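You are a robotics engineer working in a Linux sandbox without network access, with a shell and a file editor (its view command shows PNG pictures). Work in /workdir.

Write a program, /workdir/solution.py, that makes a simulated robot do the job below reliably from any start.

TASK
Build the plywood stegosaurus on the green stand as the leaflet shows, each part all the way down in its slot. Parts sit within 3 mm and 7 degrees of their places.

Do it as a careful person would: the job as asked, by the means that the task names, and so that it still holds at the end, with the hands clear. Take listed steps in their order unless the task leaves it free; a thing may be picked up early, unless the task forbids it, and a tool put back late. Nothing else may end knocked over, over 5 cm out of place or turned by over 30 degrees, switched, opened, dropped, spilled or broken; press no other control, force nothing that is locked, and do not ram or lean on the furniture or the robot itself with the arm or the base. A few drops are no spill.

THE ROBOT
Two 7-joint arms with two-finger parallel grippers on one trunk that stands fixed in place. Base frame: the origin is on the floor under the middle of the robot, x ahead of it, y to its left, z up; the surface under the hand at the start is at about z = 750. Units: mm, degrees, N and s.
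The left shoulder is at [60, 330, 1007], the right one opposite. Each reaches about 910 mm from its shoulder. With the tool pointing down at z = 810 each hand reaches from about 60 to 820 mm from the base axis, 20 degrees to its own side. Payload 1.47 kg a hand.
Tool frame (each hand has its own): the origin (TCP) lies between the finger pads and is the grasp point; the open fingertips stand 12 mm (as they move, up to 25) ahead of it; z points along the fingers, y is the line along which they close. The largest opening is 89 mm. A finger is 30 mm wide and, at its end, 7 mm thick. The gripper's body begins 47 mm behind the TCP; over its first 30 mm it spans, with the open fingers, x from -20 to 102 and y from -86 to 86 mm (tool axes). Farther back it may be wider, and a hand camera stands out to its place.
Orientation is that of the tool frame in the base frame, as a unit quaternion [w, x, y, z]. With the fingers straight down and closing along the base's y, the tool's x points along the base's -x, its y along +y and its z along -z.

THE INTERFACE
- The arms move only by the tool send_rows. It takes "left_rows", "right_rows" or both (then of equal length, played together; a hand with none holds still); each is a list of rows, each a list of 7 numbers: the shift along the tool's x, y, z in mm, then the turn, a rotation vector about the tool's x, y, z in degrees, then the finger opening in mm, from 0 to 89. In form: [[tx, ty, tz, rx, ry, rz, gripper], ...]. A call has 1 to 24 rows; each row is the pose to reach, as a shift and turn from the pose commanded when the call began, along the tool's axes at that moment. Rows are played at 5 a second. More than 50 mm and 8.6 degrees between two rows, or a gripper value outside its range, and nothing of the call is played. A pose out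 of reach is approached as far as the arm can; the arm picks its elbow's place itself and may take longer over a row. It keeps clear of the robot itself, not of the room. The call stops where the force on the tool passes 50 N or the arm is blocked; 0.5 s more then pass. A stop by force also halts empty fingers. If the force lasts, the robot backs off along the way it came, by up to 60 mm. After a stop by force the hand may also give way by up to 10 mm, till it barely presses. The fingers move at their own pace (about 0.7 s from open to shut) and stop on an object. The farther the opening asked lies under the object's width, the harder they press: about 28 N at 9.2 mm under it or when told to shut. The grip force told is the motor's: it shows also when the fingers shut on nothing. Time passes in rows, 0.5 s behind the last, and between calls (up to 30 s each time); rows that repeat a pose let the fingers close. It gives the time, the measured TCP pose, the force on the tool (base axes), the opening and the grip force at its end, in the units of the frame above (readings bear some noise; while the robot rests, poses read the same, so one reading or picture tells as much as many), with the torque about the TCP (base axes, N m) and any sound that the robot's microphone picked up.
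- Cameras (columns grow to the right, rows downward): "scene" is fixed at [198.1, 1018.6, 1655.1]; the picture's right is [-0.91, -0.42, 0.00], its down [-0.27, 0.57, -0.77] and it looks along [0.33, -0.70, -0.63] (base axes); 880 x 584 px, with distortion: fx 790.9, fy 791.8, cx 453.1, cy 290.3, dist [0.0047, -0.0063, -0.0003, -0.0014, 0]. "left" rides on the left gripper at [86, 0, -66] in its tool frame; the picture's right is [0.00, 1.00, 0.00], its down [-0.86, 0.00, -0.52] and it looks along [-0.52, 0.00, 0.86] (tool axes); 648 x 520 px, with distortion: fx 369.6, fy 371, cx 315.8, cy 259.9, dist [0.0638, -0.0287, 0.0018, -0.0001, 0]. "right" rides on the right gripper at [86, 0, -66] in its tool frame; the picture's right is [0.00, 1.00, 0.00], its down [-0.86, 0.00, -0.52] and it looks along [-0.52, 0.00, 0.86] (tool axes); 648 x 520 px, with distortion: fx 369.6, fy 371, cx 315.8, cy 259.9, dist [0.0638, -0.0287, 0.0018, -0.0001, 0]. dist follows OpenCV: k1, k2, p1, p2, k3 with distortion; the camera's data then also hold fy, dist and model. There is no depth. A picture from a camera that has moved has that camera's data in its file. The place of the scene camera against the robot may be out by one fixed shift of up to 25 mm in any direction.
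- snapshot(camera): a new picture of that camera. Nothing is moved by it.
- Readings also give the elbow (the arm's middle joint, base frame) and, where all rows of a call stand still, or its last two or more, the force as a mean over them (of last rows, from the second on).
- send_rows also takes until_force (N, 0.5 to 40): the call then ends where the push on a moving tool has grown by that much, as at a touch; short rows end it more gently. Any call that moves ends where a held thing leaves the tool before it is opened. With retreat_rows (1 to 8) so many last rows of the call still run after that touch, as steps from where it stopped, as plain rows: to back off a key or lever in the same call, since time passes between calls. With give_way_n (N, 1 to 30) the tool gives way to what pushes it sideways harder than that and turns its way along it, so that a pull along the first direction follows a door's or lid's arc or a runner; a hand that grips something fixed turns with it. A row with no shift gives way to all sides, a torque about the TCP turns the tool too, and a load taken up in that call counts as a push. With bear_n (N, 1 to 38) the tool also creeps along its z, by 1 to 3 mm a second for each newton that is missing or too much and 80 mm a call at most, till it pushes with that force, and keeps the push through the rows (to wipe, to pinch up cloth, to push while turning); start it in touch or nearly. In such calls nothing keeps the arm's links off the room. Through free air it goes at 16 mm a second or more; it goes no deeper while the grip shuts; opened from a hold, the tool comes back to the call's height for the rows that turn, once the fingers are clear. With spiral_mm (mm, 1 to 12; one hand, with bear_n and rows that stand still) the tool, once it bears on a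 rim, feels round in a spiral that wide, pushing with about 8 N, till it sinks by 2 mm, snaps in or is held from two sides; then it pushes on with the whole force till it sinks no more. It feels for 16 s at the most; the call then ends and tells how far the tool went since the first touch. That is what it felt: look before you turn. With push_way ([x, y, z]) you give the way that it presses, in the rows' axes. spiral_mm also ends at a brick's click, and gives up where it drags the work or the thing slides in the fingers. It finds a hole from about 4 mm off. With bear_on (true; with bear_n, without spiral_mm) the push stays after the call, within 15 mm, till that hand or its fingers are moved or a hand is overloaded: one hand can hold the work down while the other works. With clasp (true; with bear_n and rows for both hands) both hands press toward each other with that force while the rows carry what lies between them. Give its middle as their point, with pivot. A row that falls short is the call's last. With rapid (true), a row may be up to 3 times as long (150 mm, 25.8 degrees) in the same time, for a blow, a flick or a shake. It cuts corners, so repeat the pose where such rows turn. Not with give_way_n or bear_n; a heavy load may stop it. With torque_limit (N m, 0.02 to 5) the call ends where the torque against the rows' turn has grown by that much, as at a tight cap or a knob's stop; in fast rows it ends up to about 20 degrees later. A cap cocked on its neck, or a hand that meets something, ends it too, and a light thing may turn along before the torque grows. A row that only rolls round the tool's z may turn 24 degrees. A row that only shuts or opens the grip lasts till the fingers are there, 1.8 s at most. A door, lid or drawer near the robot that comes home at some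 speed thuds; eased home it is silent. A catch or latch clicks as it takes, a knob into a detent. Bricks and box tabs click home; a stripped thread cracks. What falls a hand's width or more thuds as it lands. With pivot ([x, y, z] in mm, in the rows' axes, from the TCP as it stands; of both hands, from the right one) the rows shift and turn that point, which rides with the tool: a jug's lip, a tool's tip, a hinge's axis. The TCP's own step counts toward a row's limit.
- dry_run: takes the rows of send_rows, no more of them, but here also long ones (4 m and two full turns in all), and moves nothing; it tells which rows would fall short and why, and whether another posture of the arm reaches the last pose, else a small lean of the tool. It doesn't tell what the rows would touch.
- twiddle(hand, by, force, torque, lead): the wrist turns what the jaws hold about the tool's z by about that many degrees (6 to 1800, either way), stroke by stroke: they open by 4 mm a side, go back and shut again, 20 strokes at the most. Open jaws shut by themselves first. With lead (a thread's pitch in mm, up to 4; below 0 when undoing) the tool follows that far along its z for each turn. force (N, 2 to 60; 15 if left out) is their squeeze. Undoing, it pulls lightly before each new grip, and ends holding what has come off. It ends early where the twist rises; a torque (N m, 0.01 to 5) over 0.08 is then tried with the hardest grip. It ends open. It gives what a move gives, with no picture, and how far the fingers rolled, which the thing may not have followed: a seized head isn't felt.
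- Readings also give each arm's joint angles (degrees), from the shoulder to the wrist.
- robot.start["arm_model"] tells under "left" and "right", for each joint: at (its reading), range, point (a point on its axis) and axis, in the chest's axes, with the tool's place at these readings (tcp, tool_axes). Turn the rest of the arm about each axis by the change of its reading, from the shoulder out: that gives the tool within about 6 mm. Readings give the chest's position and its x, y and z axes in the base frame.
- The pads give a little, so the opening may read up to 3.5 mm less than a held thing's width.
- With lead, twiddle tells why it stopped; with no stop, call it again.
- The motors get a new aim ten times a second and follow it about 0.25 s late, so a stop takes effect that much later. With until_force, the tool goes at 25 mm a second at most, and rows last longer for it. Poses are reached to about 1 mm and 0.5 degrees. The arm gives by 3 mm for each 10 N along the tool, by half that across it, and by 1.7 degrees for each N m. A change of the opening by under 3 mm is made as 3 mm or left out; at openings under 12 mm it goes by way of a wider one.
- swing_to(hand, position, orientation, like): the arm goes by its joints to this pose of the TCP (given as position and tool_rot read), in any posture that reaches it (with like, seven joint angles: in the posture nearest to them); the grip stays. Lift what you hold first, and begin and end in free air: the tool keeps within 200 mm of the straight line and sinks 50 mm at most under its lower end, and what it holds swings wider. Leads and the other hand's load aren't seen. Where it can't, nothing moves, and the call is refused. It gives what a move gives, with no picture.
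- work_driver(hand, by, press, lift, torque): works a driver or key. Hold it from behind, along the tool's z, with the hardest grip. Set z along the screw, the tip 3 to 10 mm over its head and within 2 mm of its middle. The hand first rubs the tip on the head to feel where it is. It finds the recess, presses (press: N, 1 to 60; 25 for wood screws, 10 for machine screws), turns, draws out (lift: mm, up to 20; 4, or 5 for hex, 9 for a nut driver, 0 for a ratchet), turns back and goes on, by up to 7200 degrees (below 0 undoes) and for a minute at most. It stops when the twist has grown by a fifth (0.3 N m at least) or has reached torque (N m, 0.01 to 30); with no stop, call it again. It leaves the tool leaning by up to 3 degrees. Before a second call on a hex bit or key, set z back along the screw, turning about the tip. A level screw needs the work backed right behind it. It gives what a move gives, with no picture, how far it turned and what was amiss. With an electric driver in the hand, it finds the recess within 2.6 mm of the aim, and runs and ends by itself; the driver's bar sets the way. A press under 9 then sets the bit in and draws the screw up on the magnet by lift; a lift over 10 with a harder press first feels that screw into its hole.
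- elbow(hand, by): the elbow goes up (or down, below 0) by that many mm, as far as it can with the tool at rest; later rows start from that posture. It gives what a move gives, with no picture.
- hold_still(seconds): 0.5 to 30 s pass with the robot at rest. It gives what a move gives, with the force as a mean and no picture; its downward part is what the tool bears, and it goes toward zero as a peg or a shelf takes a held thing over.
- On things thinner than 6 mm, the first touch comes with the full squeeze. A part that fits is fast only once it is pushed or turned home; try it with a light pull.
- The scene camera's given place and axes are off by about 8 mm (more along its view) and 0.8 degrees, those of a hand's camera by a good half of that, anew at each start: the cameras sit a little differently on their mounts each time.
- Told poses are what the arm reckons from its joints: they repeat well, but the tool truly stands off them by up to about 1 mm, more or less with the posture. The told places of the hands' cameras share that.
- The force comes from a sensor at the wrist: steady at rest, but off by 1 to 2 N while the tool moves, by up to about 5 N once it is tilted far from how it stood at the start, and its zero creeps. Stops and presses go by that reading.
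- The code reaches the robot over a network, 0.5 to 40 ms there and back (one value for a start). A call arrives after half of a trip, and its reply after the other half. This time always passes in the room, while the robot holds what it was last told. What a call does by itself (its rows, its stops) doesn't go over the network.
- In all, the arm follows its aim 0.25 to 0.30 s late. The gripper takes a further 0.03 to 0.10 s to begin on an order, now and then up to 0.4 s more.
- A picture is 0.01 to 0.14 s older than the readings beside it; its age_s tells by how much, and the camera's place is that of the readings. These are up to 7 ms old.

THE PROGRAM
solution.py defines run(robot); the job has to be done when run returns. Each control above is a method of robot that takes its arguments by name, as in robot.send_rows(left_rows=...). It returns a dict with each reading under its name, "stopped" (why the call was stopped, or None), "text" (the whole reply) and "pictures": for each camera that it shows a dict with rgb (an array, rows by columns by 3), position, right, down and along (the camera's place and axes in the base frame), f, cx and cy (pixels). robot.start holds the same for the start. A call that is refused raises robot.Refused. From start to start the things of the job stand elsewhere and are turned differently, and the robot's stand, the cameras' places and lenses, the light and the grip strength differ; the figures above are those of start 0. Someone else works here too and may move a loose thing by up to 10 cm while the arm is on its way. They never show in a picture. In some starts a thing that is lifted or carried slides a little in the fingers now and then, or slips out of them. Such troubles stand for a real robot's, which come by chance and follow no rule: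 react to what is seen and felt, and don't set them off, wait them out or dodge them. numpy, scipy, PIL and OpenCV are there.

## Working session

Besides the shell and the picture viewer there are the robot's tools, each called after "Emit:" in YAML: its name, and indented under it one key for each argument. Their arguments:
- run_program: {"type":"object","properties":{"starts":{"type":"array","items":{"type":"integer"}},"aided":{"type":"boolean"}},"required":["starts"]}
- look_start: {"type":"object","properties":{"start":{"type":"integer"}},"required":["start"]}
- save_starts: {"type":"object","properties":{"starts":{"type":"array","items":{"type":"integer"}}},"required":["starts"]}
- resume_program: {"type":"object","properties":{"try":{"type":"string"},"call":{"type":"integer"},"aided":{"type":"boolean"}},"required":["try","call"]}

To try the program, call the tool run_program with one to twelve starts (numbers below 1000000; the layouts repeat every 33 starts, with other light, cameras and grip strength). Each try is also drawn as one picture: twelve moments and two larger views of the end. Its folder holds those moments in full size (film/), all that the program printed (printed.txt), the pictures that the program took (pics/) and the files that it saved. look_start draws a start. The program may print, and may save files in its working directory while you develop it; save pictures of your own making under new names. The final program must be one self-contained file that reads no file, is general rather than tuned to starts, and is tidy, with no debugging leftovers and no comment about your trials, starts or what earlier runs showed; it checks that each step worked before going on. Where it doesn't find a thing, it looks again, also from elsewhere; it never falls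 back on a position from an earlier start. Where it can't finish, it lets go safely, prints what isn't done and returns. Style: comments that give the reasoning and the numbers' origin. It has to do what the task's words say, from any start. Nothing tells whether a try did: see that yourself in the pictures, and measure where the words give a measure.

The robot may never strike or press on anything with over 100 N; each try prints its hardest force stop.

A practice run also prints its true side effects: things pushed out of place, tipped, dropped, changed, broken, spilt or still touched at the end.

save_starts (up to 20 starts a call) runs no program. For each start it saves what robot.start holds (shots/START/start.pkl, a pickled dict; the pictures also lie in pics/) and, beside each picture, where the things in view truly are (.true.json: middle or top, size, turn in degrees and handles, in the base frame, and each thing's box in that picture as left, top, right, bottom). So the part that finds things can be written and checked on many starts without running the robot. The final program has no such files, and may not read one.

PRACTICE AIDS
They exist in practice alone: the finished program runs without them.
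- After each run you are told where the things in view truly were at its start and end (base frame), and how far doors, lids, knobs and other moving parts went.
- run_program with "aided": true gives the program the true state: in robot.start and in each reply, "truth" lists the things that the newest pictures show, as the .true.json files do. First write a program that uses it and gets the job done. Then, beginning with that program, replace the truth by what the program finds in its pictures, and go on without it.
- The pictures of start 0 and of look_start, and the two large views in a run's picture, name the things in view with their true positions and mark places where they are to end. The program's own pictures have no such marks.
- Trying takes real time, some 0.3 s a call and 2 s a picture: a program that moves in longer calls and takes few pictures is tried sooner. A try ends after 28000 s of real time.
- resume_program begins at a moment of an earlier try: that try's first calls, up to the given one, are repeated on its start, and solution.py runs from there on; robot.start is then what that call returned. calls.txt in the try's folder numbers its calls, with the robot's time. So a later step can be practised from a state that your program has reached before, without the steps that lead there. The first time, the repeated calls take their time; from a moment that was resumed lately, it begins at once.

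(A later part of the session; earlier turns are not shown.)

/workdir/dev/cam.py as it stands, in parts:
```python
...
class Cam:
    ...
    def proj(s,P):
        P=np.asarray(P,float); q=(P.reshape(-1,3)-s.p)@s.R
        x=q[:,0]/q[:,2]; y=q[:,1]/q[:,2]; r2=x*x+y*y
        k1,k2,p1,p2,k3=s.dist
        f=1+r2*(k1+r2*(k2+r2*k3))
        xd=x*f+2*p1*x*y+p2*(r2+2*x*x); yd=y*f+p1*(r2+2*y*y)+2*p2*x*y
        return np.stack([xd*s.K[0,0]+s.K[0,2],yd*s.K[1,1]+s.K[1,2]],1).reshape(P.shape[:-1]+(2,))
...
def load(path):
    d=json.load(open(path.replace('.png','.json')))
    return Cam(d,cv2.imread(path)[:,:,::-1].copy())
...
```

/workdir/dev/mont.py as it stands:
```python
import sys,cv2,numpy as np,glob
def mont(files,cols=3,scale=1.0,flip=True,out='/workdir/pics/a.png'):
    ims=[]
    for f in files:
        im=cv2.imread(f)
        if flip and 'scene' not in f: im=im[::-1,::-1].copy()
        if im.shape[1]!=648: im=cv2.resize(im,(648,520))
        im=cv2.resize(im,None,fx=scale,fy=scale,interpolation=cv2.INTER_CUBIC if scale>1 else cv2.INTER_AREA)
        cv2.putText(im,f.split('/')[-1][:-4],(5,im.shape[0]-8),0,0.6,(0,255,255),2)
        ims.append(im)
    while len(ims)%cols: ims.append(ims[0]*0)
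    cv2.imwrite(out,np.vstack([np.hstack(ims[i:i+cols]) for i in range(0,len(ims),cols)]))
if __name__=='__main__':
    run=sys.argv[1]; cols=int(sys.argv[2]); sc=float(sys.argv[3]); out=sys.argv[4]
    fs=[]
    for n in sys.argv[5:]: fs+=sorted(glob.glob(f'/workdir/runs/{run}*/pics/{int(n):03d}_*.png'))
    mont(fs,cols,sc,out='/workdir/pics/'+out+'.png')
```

Emit:
run_program:
  starts: [0]

```text
start 0: the program ran to its end; ended at 329 s after 224 calls; force stops 1, the hardest at 87 N; side effects: none; picture: runs/009_start0/film.png
truly, at the start (base frame, mm): model stand middle [561.0, 109.0, 760.0], turned -54.0 degrees; hind leg frame middle [769.0, 478.0, 815.0], turned -3.0 degrees; foreleg frame middle [765.0, 398.0, 808.0], turned -3.0 degrees; short rib middle [579.0, 368.0, 787.0], turned -3.0 degrees; small back plate middle [588.0, -224.0, 779.0], turned -98.0 degrees; small back plate middle [627.0, -310.0, 779.0], turned -98.0 degrees; plain rib middle [678.0, 483.0, 790.0], turned -3.0 degrees; long rib middle [767.0, 438.0, 796.0], turned -3.0 degrees; large back plate middle [577.0, -304.0, 784.0], turned -98.0 degrees; large back plate middle [687.0, -238.0, 784.0], turned -98.0 degrees; plain rib middle [762.0, 358.0, 790.0], turned -3.0 degrees; short rib middle [675.0, 443.0, 787.0], turned -3.0 degrees; small back plate middle [638.0, -231.0, 779.0], turned -98.0 degrees; small back plate middle [676.0, -317.0, 779.0], turned -98.0 degrees; wide bone ring middle [581.0, 408.0, 777.0], turned -3.0 degrees; wide bone ring middle [671.0, 363.0, 777.0], turned -3.0 degrees
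truly, at the end (base frame, mm): model stand middle [561.0, 109.0, 760.0], turned -54.0 degrees; hind leg frame middle [735.0, 548.0, 757.0], turned -1.0 degrees; foreleg frame middle [480.0, 605.0, 752.0], turned -1.0 degrees; short rib middle [400.0, 371.0, 752.0], turned -4.0 degrees; plain rib middle [480.0, 476.0, 752.0], turned -3.0 degrees; long rib middle [399.0, 482.0, 752.0], turned -1.0 degrees; plain rib middle [762.0, 358.0, 790.0], turned -3.0 degrees; short rib middle [675.0, 443.0, 787.0], turned -3.0 degrees; wide bone ring middle [581.0, 409.0, 777.0], turned -3.0 degrees; wide bone ring middle [481.0, 365.0, 752.0], turned -3.0 degrees; narrow bone ring middle [402.0, 282.0, 752.0], turned -3.0 degrees; tail spike fork middle [401.0, 192.0, 752.0], turned -2.0 degrees; tail spike fork middle [673.0, 403.0, 782.0], turned -3.0 degrees; backbone middle [750.0, 81.0, 796.0], turned -90.0 degrees; skull middle [443.0, -120.0, 762.0], turned -94.0 degrees; plate rack middle [612.0, -268.0, 758.0], turned -98.0 degrees
7] 
 right t 299.5 p [ 533.4 -258.2 1000.1] err [ 0.4 -0.2  0.1] [0.17 0.15 0.13] F [0.1, -0.2, 0.0] gap 15.7 27.8 [64.1, 1.3, -56.0, 110.5, 1.3, 68.9, -74.5] 
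 right t 301.1 p [ 439.6 -119.9  888.8] err [-0.4  0.1 -0.2] [ 0.17  0.15 -0.03] F [0.2, -0.7, 0.1] gap 15.7 28.0 [71.7, -1.1, -42.7, 131.6, -0.7, 49.3, -52.6] 
 right t 303.3 p [ 406.1 -114.8  798.3] err [ 0.2  0.4 -0. ] [0.09 0.25 0.  ] F [-0.2, -0.2, 0.6] gap 15.7 28.4 [75.0, 10.7, -21.4, 153.8, -108.7, 51.7, 74.1] 
touch right t 304.8 p [ 406.  -115.6  782.2] err [ 0.1 -0.4 13.9] [0.17 0.31 0.04] F [0.6, -0.6, 1.4] gap 15.7 28.4 [74.6, 14.7, -20.6, 152.6, -109.9, 51.5, 77.6] stopped in row 5 (right hand): the force on the tool passed its limit 
 right t 306.0 p [ 411.1 -114.9  788.6] err [5.1 0.7 5.4] [ 0.16  0.69 -0.02] F [7.6, -3.0, 14.8] gap 42.5 0.0 [73.9, 13.1, -21.4, 152.4, -110.3, 50.2, 75.8] 
 right t 307.5 p [ 353.3 -108.7  810.4] err [-5.3 -1.2 -6.4] [-0.26 -0.57  0.05] F [-0.2, -0.2, 0.5] gap 44.8 0.0 [79.5, 4.1, -15.5, 159.0, -98.1, 56.7, 71.0] 
 right t 309.7 p [ 353.3 -107.7  870.7] err [0.  1.  0.3] [-0.09 -0.08 -0.03] F [0.0, -0.6, 0.1] gap 88.7 0.0 [85.4, -16.5, -48.1, 145.7, -17.0, 46.8, -31.6] 
 right t 311.1 p [ 423.7 -145.3  803.5] err [-0.5  0.8  0.5] [-0.06 -0.24 -0.14] F [0.1, -0.2, 0.1] gap 88.7 0.1 [123.7, -11.4, -102.5, 149.0, 8.2, 20.7, -69.1] 
 right t 313.8 p [ 405.  -122.4  805.8] err [0.3 0.1 0.6] [ 0.1  -0.3  -0.08] F [-0.1, -0.1, 0.6] gap 88.7 0.0 [129.6, -1.3, -99.0, 151.4, -16.8, 18.3, 36.2] 
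 right t 315.8 p [ 437.5 -117.1  806.7] err [-0.4  1.2  0.5] [ 0.08 -0.3  -0.14] F [0.4, -0.4, 0.4] gap 88.7 0.0 [155.0, -41.7, -123.5, 108.8, -19.9, 73.6, 42.0] 
 right t 317.2 p [ 436.  -112.5  807. ] err [-0.6  0.9  0.8] [0.18 0.05 0.01] F [0.3, -0.3, 0.1] gap 88.7 0.0 [162.3, -45.8, -121.7, 103.4, -32.1, 83.8, 24.6] 
 right t 319.6 p [ 424.8 -116.3  807.2] err [-0.   0.1  0.2] [ 0.08 -0.36 -0.15] F [-0.1, -0.7, 0.3] gap 88.7 0.1 [143.5, -24.4, -117.1, 131.1, -14.3, 46.0, 66.5] 
 right t 323.4 p [ 428.2 -112.2  807.9] err [0.1 0.9 1. ] [-0.26 -0.18 -0.05] F [0.1, -0.6, 0.2] gap 88.7 0.1 [159.1, -39.0, -112.5, 119.4, -53.4, 77.0, -14.1] 
 right t 328.2 p [ 428.1 -121.9  807.4] err [-0.   1.7  0.5] [  0.16  -0.46 -20.66] F [-0.1, -0.4, 0.3] gap 88.7 0.1 [109.8, -70.1, -94.7, 145.2, -84.4, 47.2, -175.3] 
 right t 329.0 p [ 428.3 -121.8  807.5] err [  0.2   1.8 -99.4] [ -9.09 -34.1  164.37] F [0.0, -0.4, 0.2] gap 88.7 0.1 [109.3, -78.2, -93.1, 145.0, -87.9, 54.6, -175.5]
```

```bash
cd /workdir; sed -n 1,14p runs/009_start0/printed.txt | cut -c1-210; ls runs/009_start0/pics/*.png | xargs -n1 basename | sed 's/.png//' | tr '\n' ' '; N=($(ls runs/009_start0/pics/*.png | xargs -n1 basename | cut -c1-3 | tail -n +4)); python3 dev/mont.py 009 4 0.7 a ${N[0]} ${N[1]} ${N[4]} ${N[5]} ${N[6]} ${N[10]} ${N[14]} ${N[18]} ${N[22]} ${N[26]} ${N[30]} ${N[34]} ${N[38]} ${N[42]} ${N[44]} ${N[46]}
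```

```text
 right t 1.4 p [ 399.8 -379.4 1050.1] err [-0.2  0.6  0.1] [ 0.23 -0.23  0.11] F [-0.1, 0.7, 0.1] gap 88.7 0.1 [68.7, -53.8, -49.6, 125.5, -38.1, 94.5, -149.9] 
 left t 3.0 p [ 479.9  330.2 1060. ] err [-0.1  0.2  0. ] [-0.23  0.   -0.11] F [-0.1, 0.4, 0.3] gap 88.7 0.0 [58.3, -19.3, -49.8, 113.4, -14.8, 79.6, -167.3] 
swing [3.1, -11.7, -2.7, 114.0, -0.6, 77.5, -2.5] 6.9
 left t 9.0 p [730.4 479.1 999. ] err [-0.1  0.7 -1. ] [ 0.08  0.53 -0.01] F [-0.1, 0.4, -0.4] gap 22.0 0.1 [-10.2, 28.6, -5.2, 79.4, 10.1, 53.8, -22.0] 
 left t 10.8 p [760.1 479.1 927.4] err [-0.4  0.7 -0.1] [ 0.08  0.41 -0.01] F [-0.1, 0.4, -0.1] gap 22.0 0.0 [-10.3, 37.7, -4.3, 76.8, 10.9, 47.1, -22.3] 
 left t 12.6 p [760.4 479.4 882.2] err [-0.1  1.  -0.3] [ 0.07  0.3  -0.01] F [-0.1, 0.0, 0.0] gap 22.0 0.2 [-10.5, 40.4, -3.7, 79.9, 11.5, 41.4, -23.3] 
hind left t 15.1 p [760.3 479.  882.7] err [-0.2  0.6  0.2] [0.05 0.3  0.1 ] F [-0.1, -0.5, 1.6] gap 5.2 26.5 [-10.6, 40.3, -3.6, 79.8, 11.6, 41.5, -23.4] 
 left t 17.5 p [760.4 479.3 907.5] err [-0.1  0.9  0. ] [0.19 0.41 0.01] F [-0.6, 0.3, 2.2] gap 4.9 25.5 [-10.4, 38.8, -4.0, 78.3, 11.0, 44.5, -22.6] 
 left t 18.6 p [729.9 479.6 996.6] err [-0.6  1.2 -3.4] [0.06 0.41 0.1 ] F [-0.2, 0.2, -0.5] gap 0.0 22.1 [-10.6, 28.4, -4.6, 80.0, 9.9, 53.2, -21.9] stopped in row 3 (left hand): the held thing left the tool; 
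 left t 21.7 p [392.5 559.9 975.2] err [ 1.  -0.5  0.7] [ 0.06 -0.06 -0.02] F [0.2, 0.1, 0.3] gap 0.0 22.8 [-23.3, -24.3, -16.1, 143.8, 9.5, 44.8, -47.7] 
 left t 23.4 p [396.3 631.4 882.5] err [ 1.1 -0.4  0.5] [ 0.02 -0.3   0.27] F [-0.2, -0.2, -0.1] gap 0.0 23.1 [-27.7, 19.5, -33.7, 113.6, 44.2, 80.0, -78.5] 
touch left t 25.2 p [396.1 631.3 853. ] err [ 0.9 -0.5  1. ] [ 0.01 -0.19  0.23] F [0.3, -0.1, -0.3] gap 0.0 22.9 [-28.5, 22.6, -32.6, 114.6, 46.3, 77.5, -81.5] 
 left t 26.4 p [395.9 631.5 854.1] err [ 0.7 -0.3  1.1] [ 0.01 -0.19  0.23] F [0.5, -0.1, -0.6] gap 45.2 0.0 [-28.4, 22.5, -32.7, 114.6, 46.2, 77.6, -81.4] 
 left t 27.9 p [376.7 664.5 900.2] err [ 0.3 -0.6  1. ] [ 0.01 -0.19  0.23] F [0.4, 0.0, -0.5] gap 45.2 0.0 [-32.0, 21.6, -34.6, 107.7, 42.6, 85.4, -79.6] 
000_left 000_right 000_scene 007_left 014_left 024_left 026_left 031_left 037_left 047_left 049_left 054_left 061_left 071_left 074_left 079_left 085_left 095_left 097_left 102_left 108_left 117_left 120_left 124_left 130_left 139_left 141_left 146_left 152_left 161_left 163_left 168_left 173_left 182_left 184_left 191_right 197_right 206_right 208_right 212_right 218_right 226_right 229_right 233_right 238_right 247_right 249_right 251_right 253_right 256_right 258_right 260_right 
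```

View /workdir/pics/a.png

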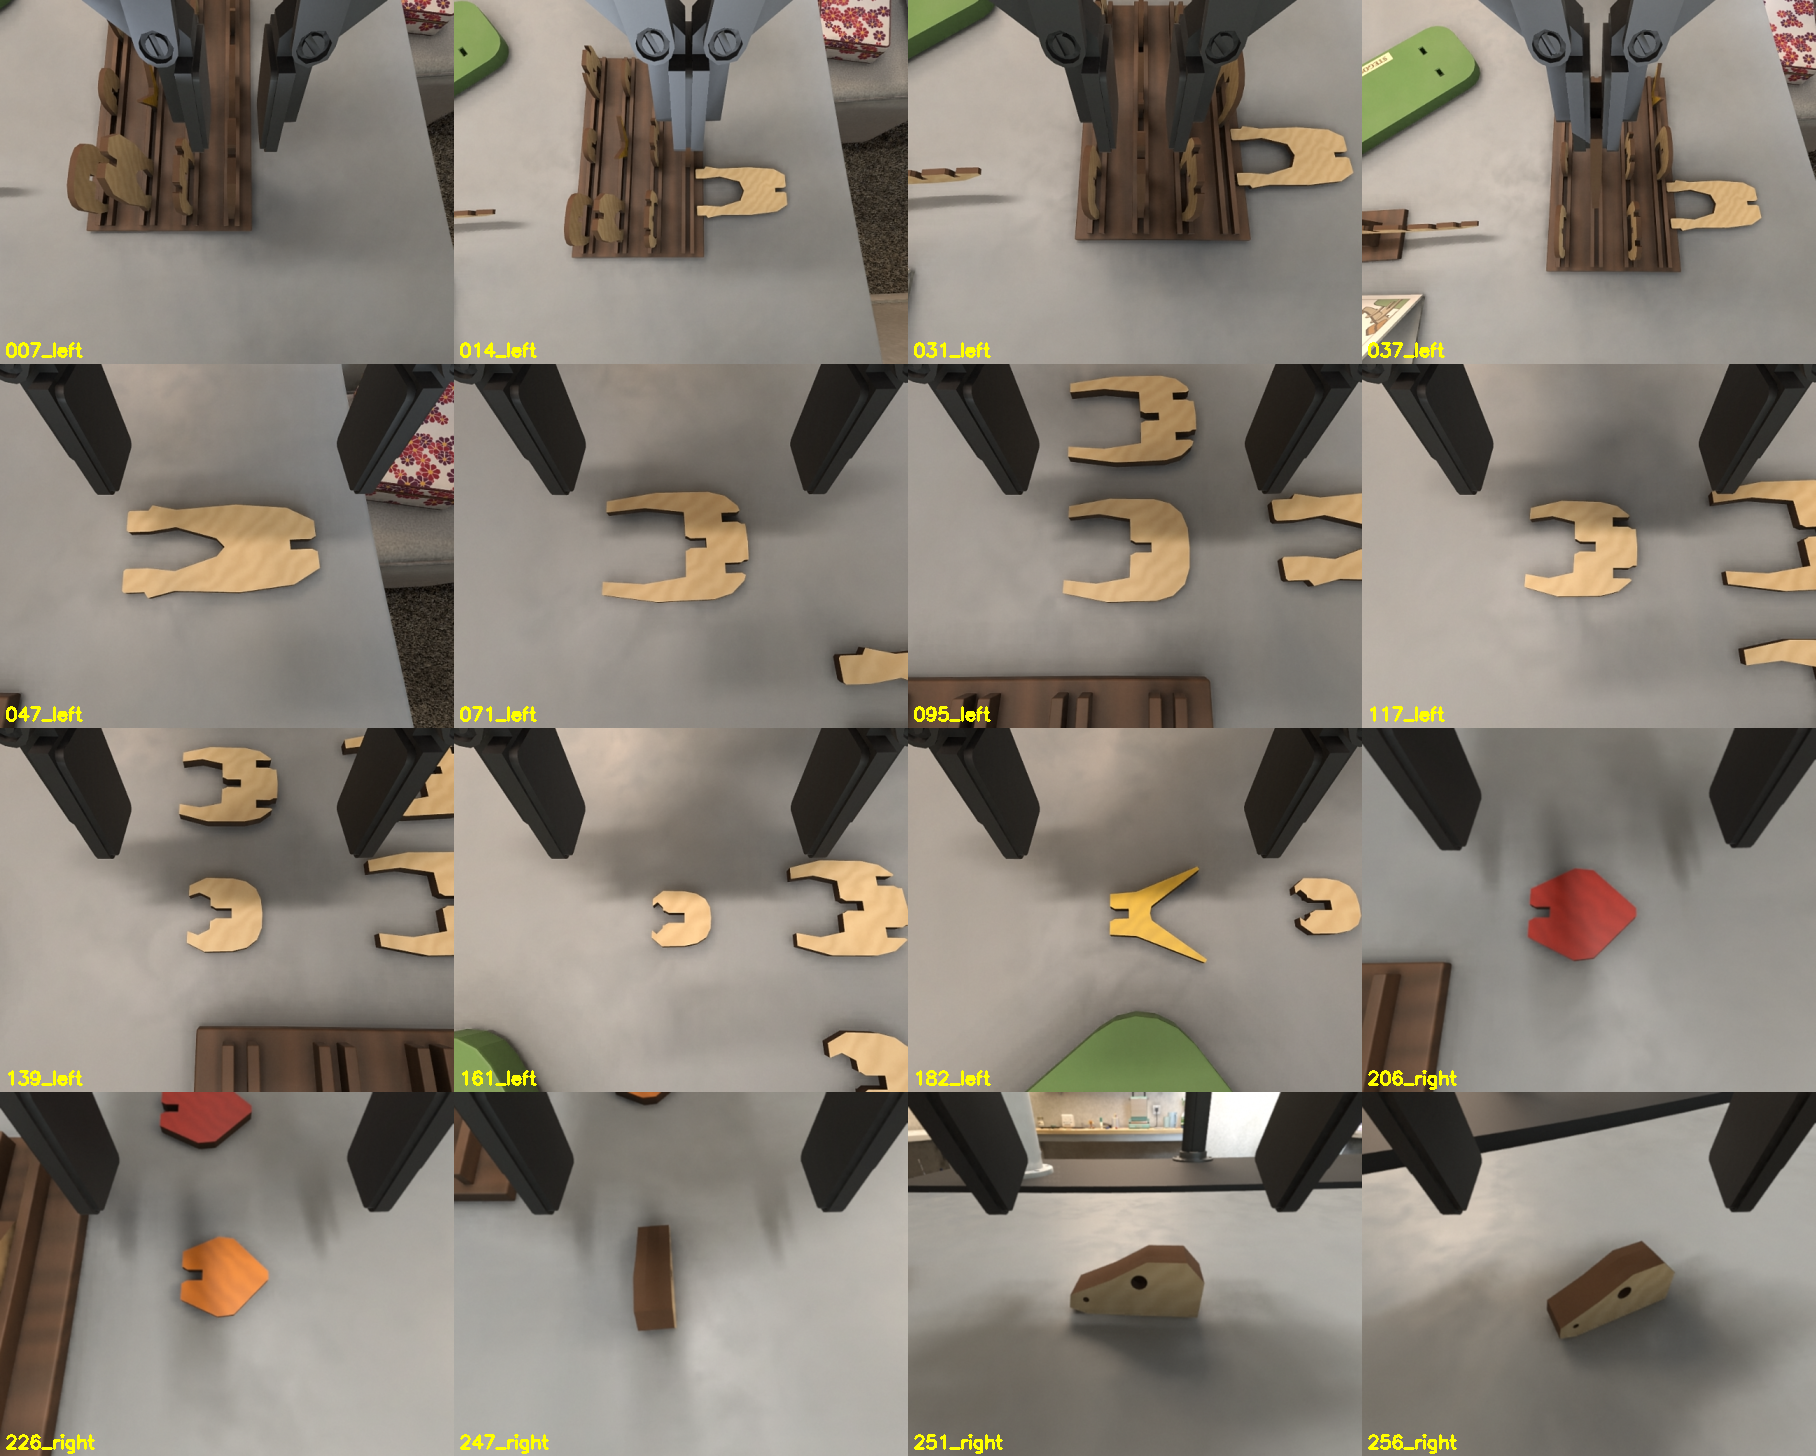

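```bash
cd /workdir
mkdir -p src; cat > src/10_geometry.py <<'EOF'
import itertools

import cv2
import numpy as np
from scipy.spatial.transform import Rotation

# ----------------------------------------------------------------------------------------------
# Poses: 4 x 4 matrices, in mm and degrees
# ----------------------------------------------------------------------------------------------


def shift(x=0.0, y=0.0, z=0.0):
    pose = np.eye(4)
    pose[:3, 3] = x, y, z
    return pose


def turn(x=0.0, y=0.0, z=0.0):
    """The pose that turns by this rotation vector."""
    pose = np.eye(4)
    pose[:3, :3] = cv2.Rodrigues(np.radians([float(x), float(y), float(z)]))[0]
    return pose


def inverse(pose):
    back = np.eye(4)
    back[:3, :3] = pose[:3, :3].T
    back[:3, 3] = -pose[:3, :3].T @ pose[:3, 3]
    return back


def carry(pose, points):
    """Points given in a frame, as seen from the frame in which its pose is given."""
    return np.asarray(points, float) @ pose[:3, :3].T + pose[:3, 3]


def from_step(step):
    """The pose for six numbers: a shift, then a rotation vector."""
    return shift(*step[:3]) @ turn(*step[3:6])


def to_step(pose):
    return np.r_[pose[:3, 3], Rotation.from_matrix(pose[:3, :3]).as_rotvec(degrees=True)]


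def from_axes(position, axes):
    """The pose with these three axes, which are squared up as they come rounded."""
    left, _, right = np.linalg.svd(np.array(axes, float).T)
    pose = shift(*position)
    pose[:3, :3] = left @ right
    return pose


def unit(vectors):
    vectors = np.asarray(vectors, float)
    return vectors / np.maximum(np.linalg.norm(vectors, axis=-1, keepdims=True), 1e-12)


def wrap(angle):
    return (angle + 180.0) % 360.0 - 180.0


def heading(pose):
    """Where the pose's x axis points, seen from above."""
    return np.degrees(np.arctan2(pose[1, 0], pose[0, 0]))


def distance(a, b):
    """How far two poses are apart, in mm and in degrees."""
    step = to_step(inverse(a) @ b)
    return np.linalg.norm(step[:3]), np.linalg.norm(step[3:])


EOF
cat > src/20_shapes.py <<'EOF'
# ----------------------------------------------------------------------------------------------
# Shapes: everything on the table is made of flat slabs
# ----------------------------------------------------------------------------------------------

# Colours of level, lit surfaces, as multiples of the grey table top's red, green and blue.
PAINTS = {
    "table": (1.0, 1.0, 1.0),
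    "wood": (1.45, 1.22, 0.88),
    "edge": (0.72, 0.50, 0.38),
    "rack": (0.68, 0.50, 0.41),
    "green": (0.73, 1.00, 0.53),
    "label": (1.45, 1.35, 1.05),
    "hole": (0.22, 0.26, 0.17),
    "eye": (0.36, 0.27, 0.21),
    "red": (1.15, 0.34, 0.31),
    "orange": (1.55, 0.84, 0.33),
    "yellow": (1.45, 1.15, 0.44),
    "hand": (0.25, 0.25, 0.25),
}
PAINT = {name: number for number, name in enumerate(PAINTS)}
LOG_PAINTS = np.log(np.array(list(PAINTS.values())))

# A slab's outline lies in the first two axes of its own frame and its thickness along the third.
LEVEL = np.eye(4)  # outline in the body's x and y
UPRIGHT = turn(x=90)  # outline in the body's x and z
ACROSS = turn(z=90) @ turn(x=90)  # outline in the body's y and z


def cross2(a, b):
    return a[..., 0] * b[..., 1] - a[..., 1] * b[..., 0]


def rectangle(x0, x1, y0, y1):
    return [(x0, y0), (x1, y0), (x1, y1), (x0, y1)]


def mirrored(half):
    """The whole outline of a symmetrical part from its right half."""
    return list(half) + [(-x, z) for x, z in reversed(half) if x != 0]


class Slab:
    """An outline with a thickness. With none it is a mark on a surface: a label, a hole."""

    def __init__(self, outline, low, high, frame, face, side=None):
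        outline = np.array(outline, float)
        if cross2(outline, np.roll(outline, -1, 0)).sum() < 0:
            outline = outline[::-1]
        self.outline, self.low, self.high, self.frame = outline, low, high, frame
        self.face, self.side = PAINT[face], PAINT[side or face]
        self.runs = np.roll(outline, -1, 0) - outline
        self.outward = unit(self.runs[:, ::-1] * (1, -1))
        self.least = np.r_[outline.min(0), low] - 0.01
        self.most = np.r_[outline.max(0), high] + 0.01

    def corners(self):
        return carry(self.frame, [(*xy, w) for w in (self.low, self.high) for xy in self.outline])

    def edges_facing(self, eye):
        """Both ends of every edge of a face that is turned to the eye (slab's frame)."""
        lit = ((eye[:2] - self.outline) * self.outward).sum(1) > 0
        rims = [np.c_[self.outline, np.full(len(lit), w)] for w in (self.low, self.high)]
        starts, ends = [], []
        for rim, seen in zip(rims, (eye[2] < self.low, eye[2] > self.high)):
            keep = np.full(len(lit), seen) | (lit & (self.high > self.low))
            starts.append(rim[keep])
            ends.append(np.roll(rim, -1, 0)[keep])
        keep = (lit | np.roll(lit, 1)) & (self.high > self.low)
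        return np.vstack(starts + [rims[0][keep]]), np.vstack(ends + [rims[1][keep]])

    def covers(self, points):
        """Whether the outline encloses these points."""
        above = self.outline[:, 1] > points[:, 1:2]
        spans = above != np.roll(above, -1, 1)
        left = cross2(self.runs, points[:, None, :2] - self.outline) * self.runs[:, 1] > 0
        return (spans & left).sum(1) % 2 == 1

    def hit(self, eye, rays):
        """The rays that meet the slab, how far along, the paint and the normal there."""
        rays = np.where(np.abs(rays) < 1e-9, 1e-9, rays)
        a, b = (self.least - eye) / rays, (self.most - eye) / rays
        enter, leave = np.minimum(a, b).max(1), np.maximum(a, b).min(1)
        near = np.flatnonzero((leave > enter) & (leave > 0))
        rays = rays[near]
        far = np.full(len(near), np.inf)
        paint, normal = np.full(len(near), self.face), np.zeros((len(near), 3))
        if len(near) and not self.low <= eye[2] <= self.high:
            upper = eye[2] > self.high
            along = ((self.high if upper else self.low) - eye[2]) / rays[:, 2]
            far = np.where((along > 0) & self.covers(eye + rays * along[:, None]), along, np.inf)
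            normal[:, 2] = 1 if upper else -1
        lit = np.flatnonzero(((eye[:2] - self.outline) * self.outward).sum(1) > 0)
        if len(near) and len(lit) and self.high > self.low:
            offset, flat = self.outline[lit] - eye[:2], rays[:, None, :2]
            slant = cross2(flat, self.runs[lit]) + 1e-12
            along, share = cross2(offset, self.runs[lit]) / slant, cross2(offset, flat) / slant
            depth = eye[2] + along * rays[:, 2:]
            along[(along <= 0) | (share < 0) | (share > 1)
                  | (depth < self.low) | (depth > self.high)] = np.inf
            wall = along.min(1) < far
            far[wall], paint[wall] = along.min(1)[wall], self.side
            normal[wall] = np.c_[self.outward[lit[along.argmin(1)[wall]]], np.zeros(wall.sum())]
        return near, far, paint, normal


def box(x0, x1, y0, y1, z0, z1, paint):
    return Slab(rectangle(x0, x1, y0, y1), z0, z1, LEVEL, paint)


class Body:
    """A rigid thing. Its pose is kept relative to what it rests on or is held by."""

    def __init__(self, name, slabs=(), parent=None, local=np.eye(4)):
        self.name, self.slabs, self.parent, self.local = name, list(slabs), parent, local.copy()

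    @property
    def pose(self):
        return self.local if self.parent is None else self.parent.pose @ self.local

    def put(self, pose, parent=None):
        self.parent = parent
        self.local = pose.copy() if parent is None else inverse(parent.pose) @ pose

    def lineage(self):
        return [self] + (self.parent.lineage() if self.parent else [])

    def corners(self):
        return np.vstack([slab.corners() for slab in self.slabs])


def cast(eye, rays, bodies):
    """What each ray meets first: distance, number of the body (or -1), paint and normal."""
    far, owner = np.full(len(rays), np.inf), np.full(len(rays), -1)
    paint, normal = np.full(len(rays), PAINT["table"]), np.tile([0.0, 0.0, 1.0], (len(rays), 1))
    for number, body in enumerate(bodies):
        pose = body.pose
        for slab in body.slabs:
            frame = pose @ slab.frame
            near, along, colour, facing = slab.hit(carry(inverse(frame), eye), rays @ frame[:3, :3])
            first = along < far[near]
            near = near[first]
            far[near], owner[near], paint[near] = along[first], number, colour[first]
            normal[near] = facing[first] @ frame[:3, :3].T
    return far, owner, paint, normal


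EOF
cat > dev/rect.py <<'EOF'
import numpy as np, cv2
def rectify(proj,rgb,T,xr,yr,s=8,grid=10):
    """picture of plane z=0 of frame T; x right, y up"""
    xs=np.arange(xr[0],xr[1],1/s); ys=np.arange(yr[1],yr[0],-1/s)
    X,Y=np.meshgrid(xs,ys)
    P=np.stack([X,Y,0*X],-1)@T[:3,:3].T+T[:3,3]
    uv=proj(P.reshape(-1,3)).reshape(*X.shape,2).astype(np.float32)
    im=cv2.remap(rgb,uv[...,0],uv[...,1],cv2.INTER_CUBIC)
    return im
def gridit(im,xr,yr,s,grid=10):
    im=np.ascontiguousarray(im[:,:,::-1]); ov=im.copy()
    for x in range(int(np.ceil(xr[0]/grid))*grid,int(xr[1]),grid):
        u=int(round((x-xr[0])*s)); cv2.line(ov,(u,0),(u,im.shape[0]),(255,255,0),1); cv2.putText(im,str(x),(u+2,12),0,0.4,(255,255,0),1)
    for y in range(int(np.ceil(yr[0]/grid))*grid,int(yr[1]),grid):
        v=int(round((yr[1]-y)*s)); cv2.line(ov,(0,v),(im.shape[1],v),(255,255,0),1); cv2.putText(im,str(y),(2,v-2),0,0.4,(255,255,0),1)
    return cv2.addWeighted(im,0.7,ov,0.3,0)
EOF
cd dev; python3 -c "
from cam import *; from rect import *
exec(open('../src/10_geometry.py').read())
c=load('../runs/005_start0/pics/041_left.png')
T=shift(561,109,770)@turn(z=-54)
xr,yr=(-150,150),(-70,70)
cv2.imwrite('../pics/a.png',gridit(rectify(c.proj,c.rgb,T,xr,yr,6),xr,yr,6))
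"
```

```text
(no output)
```

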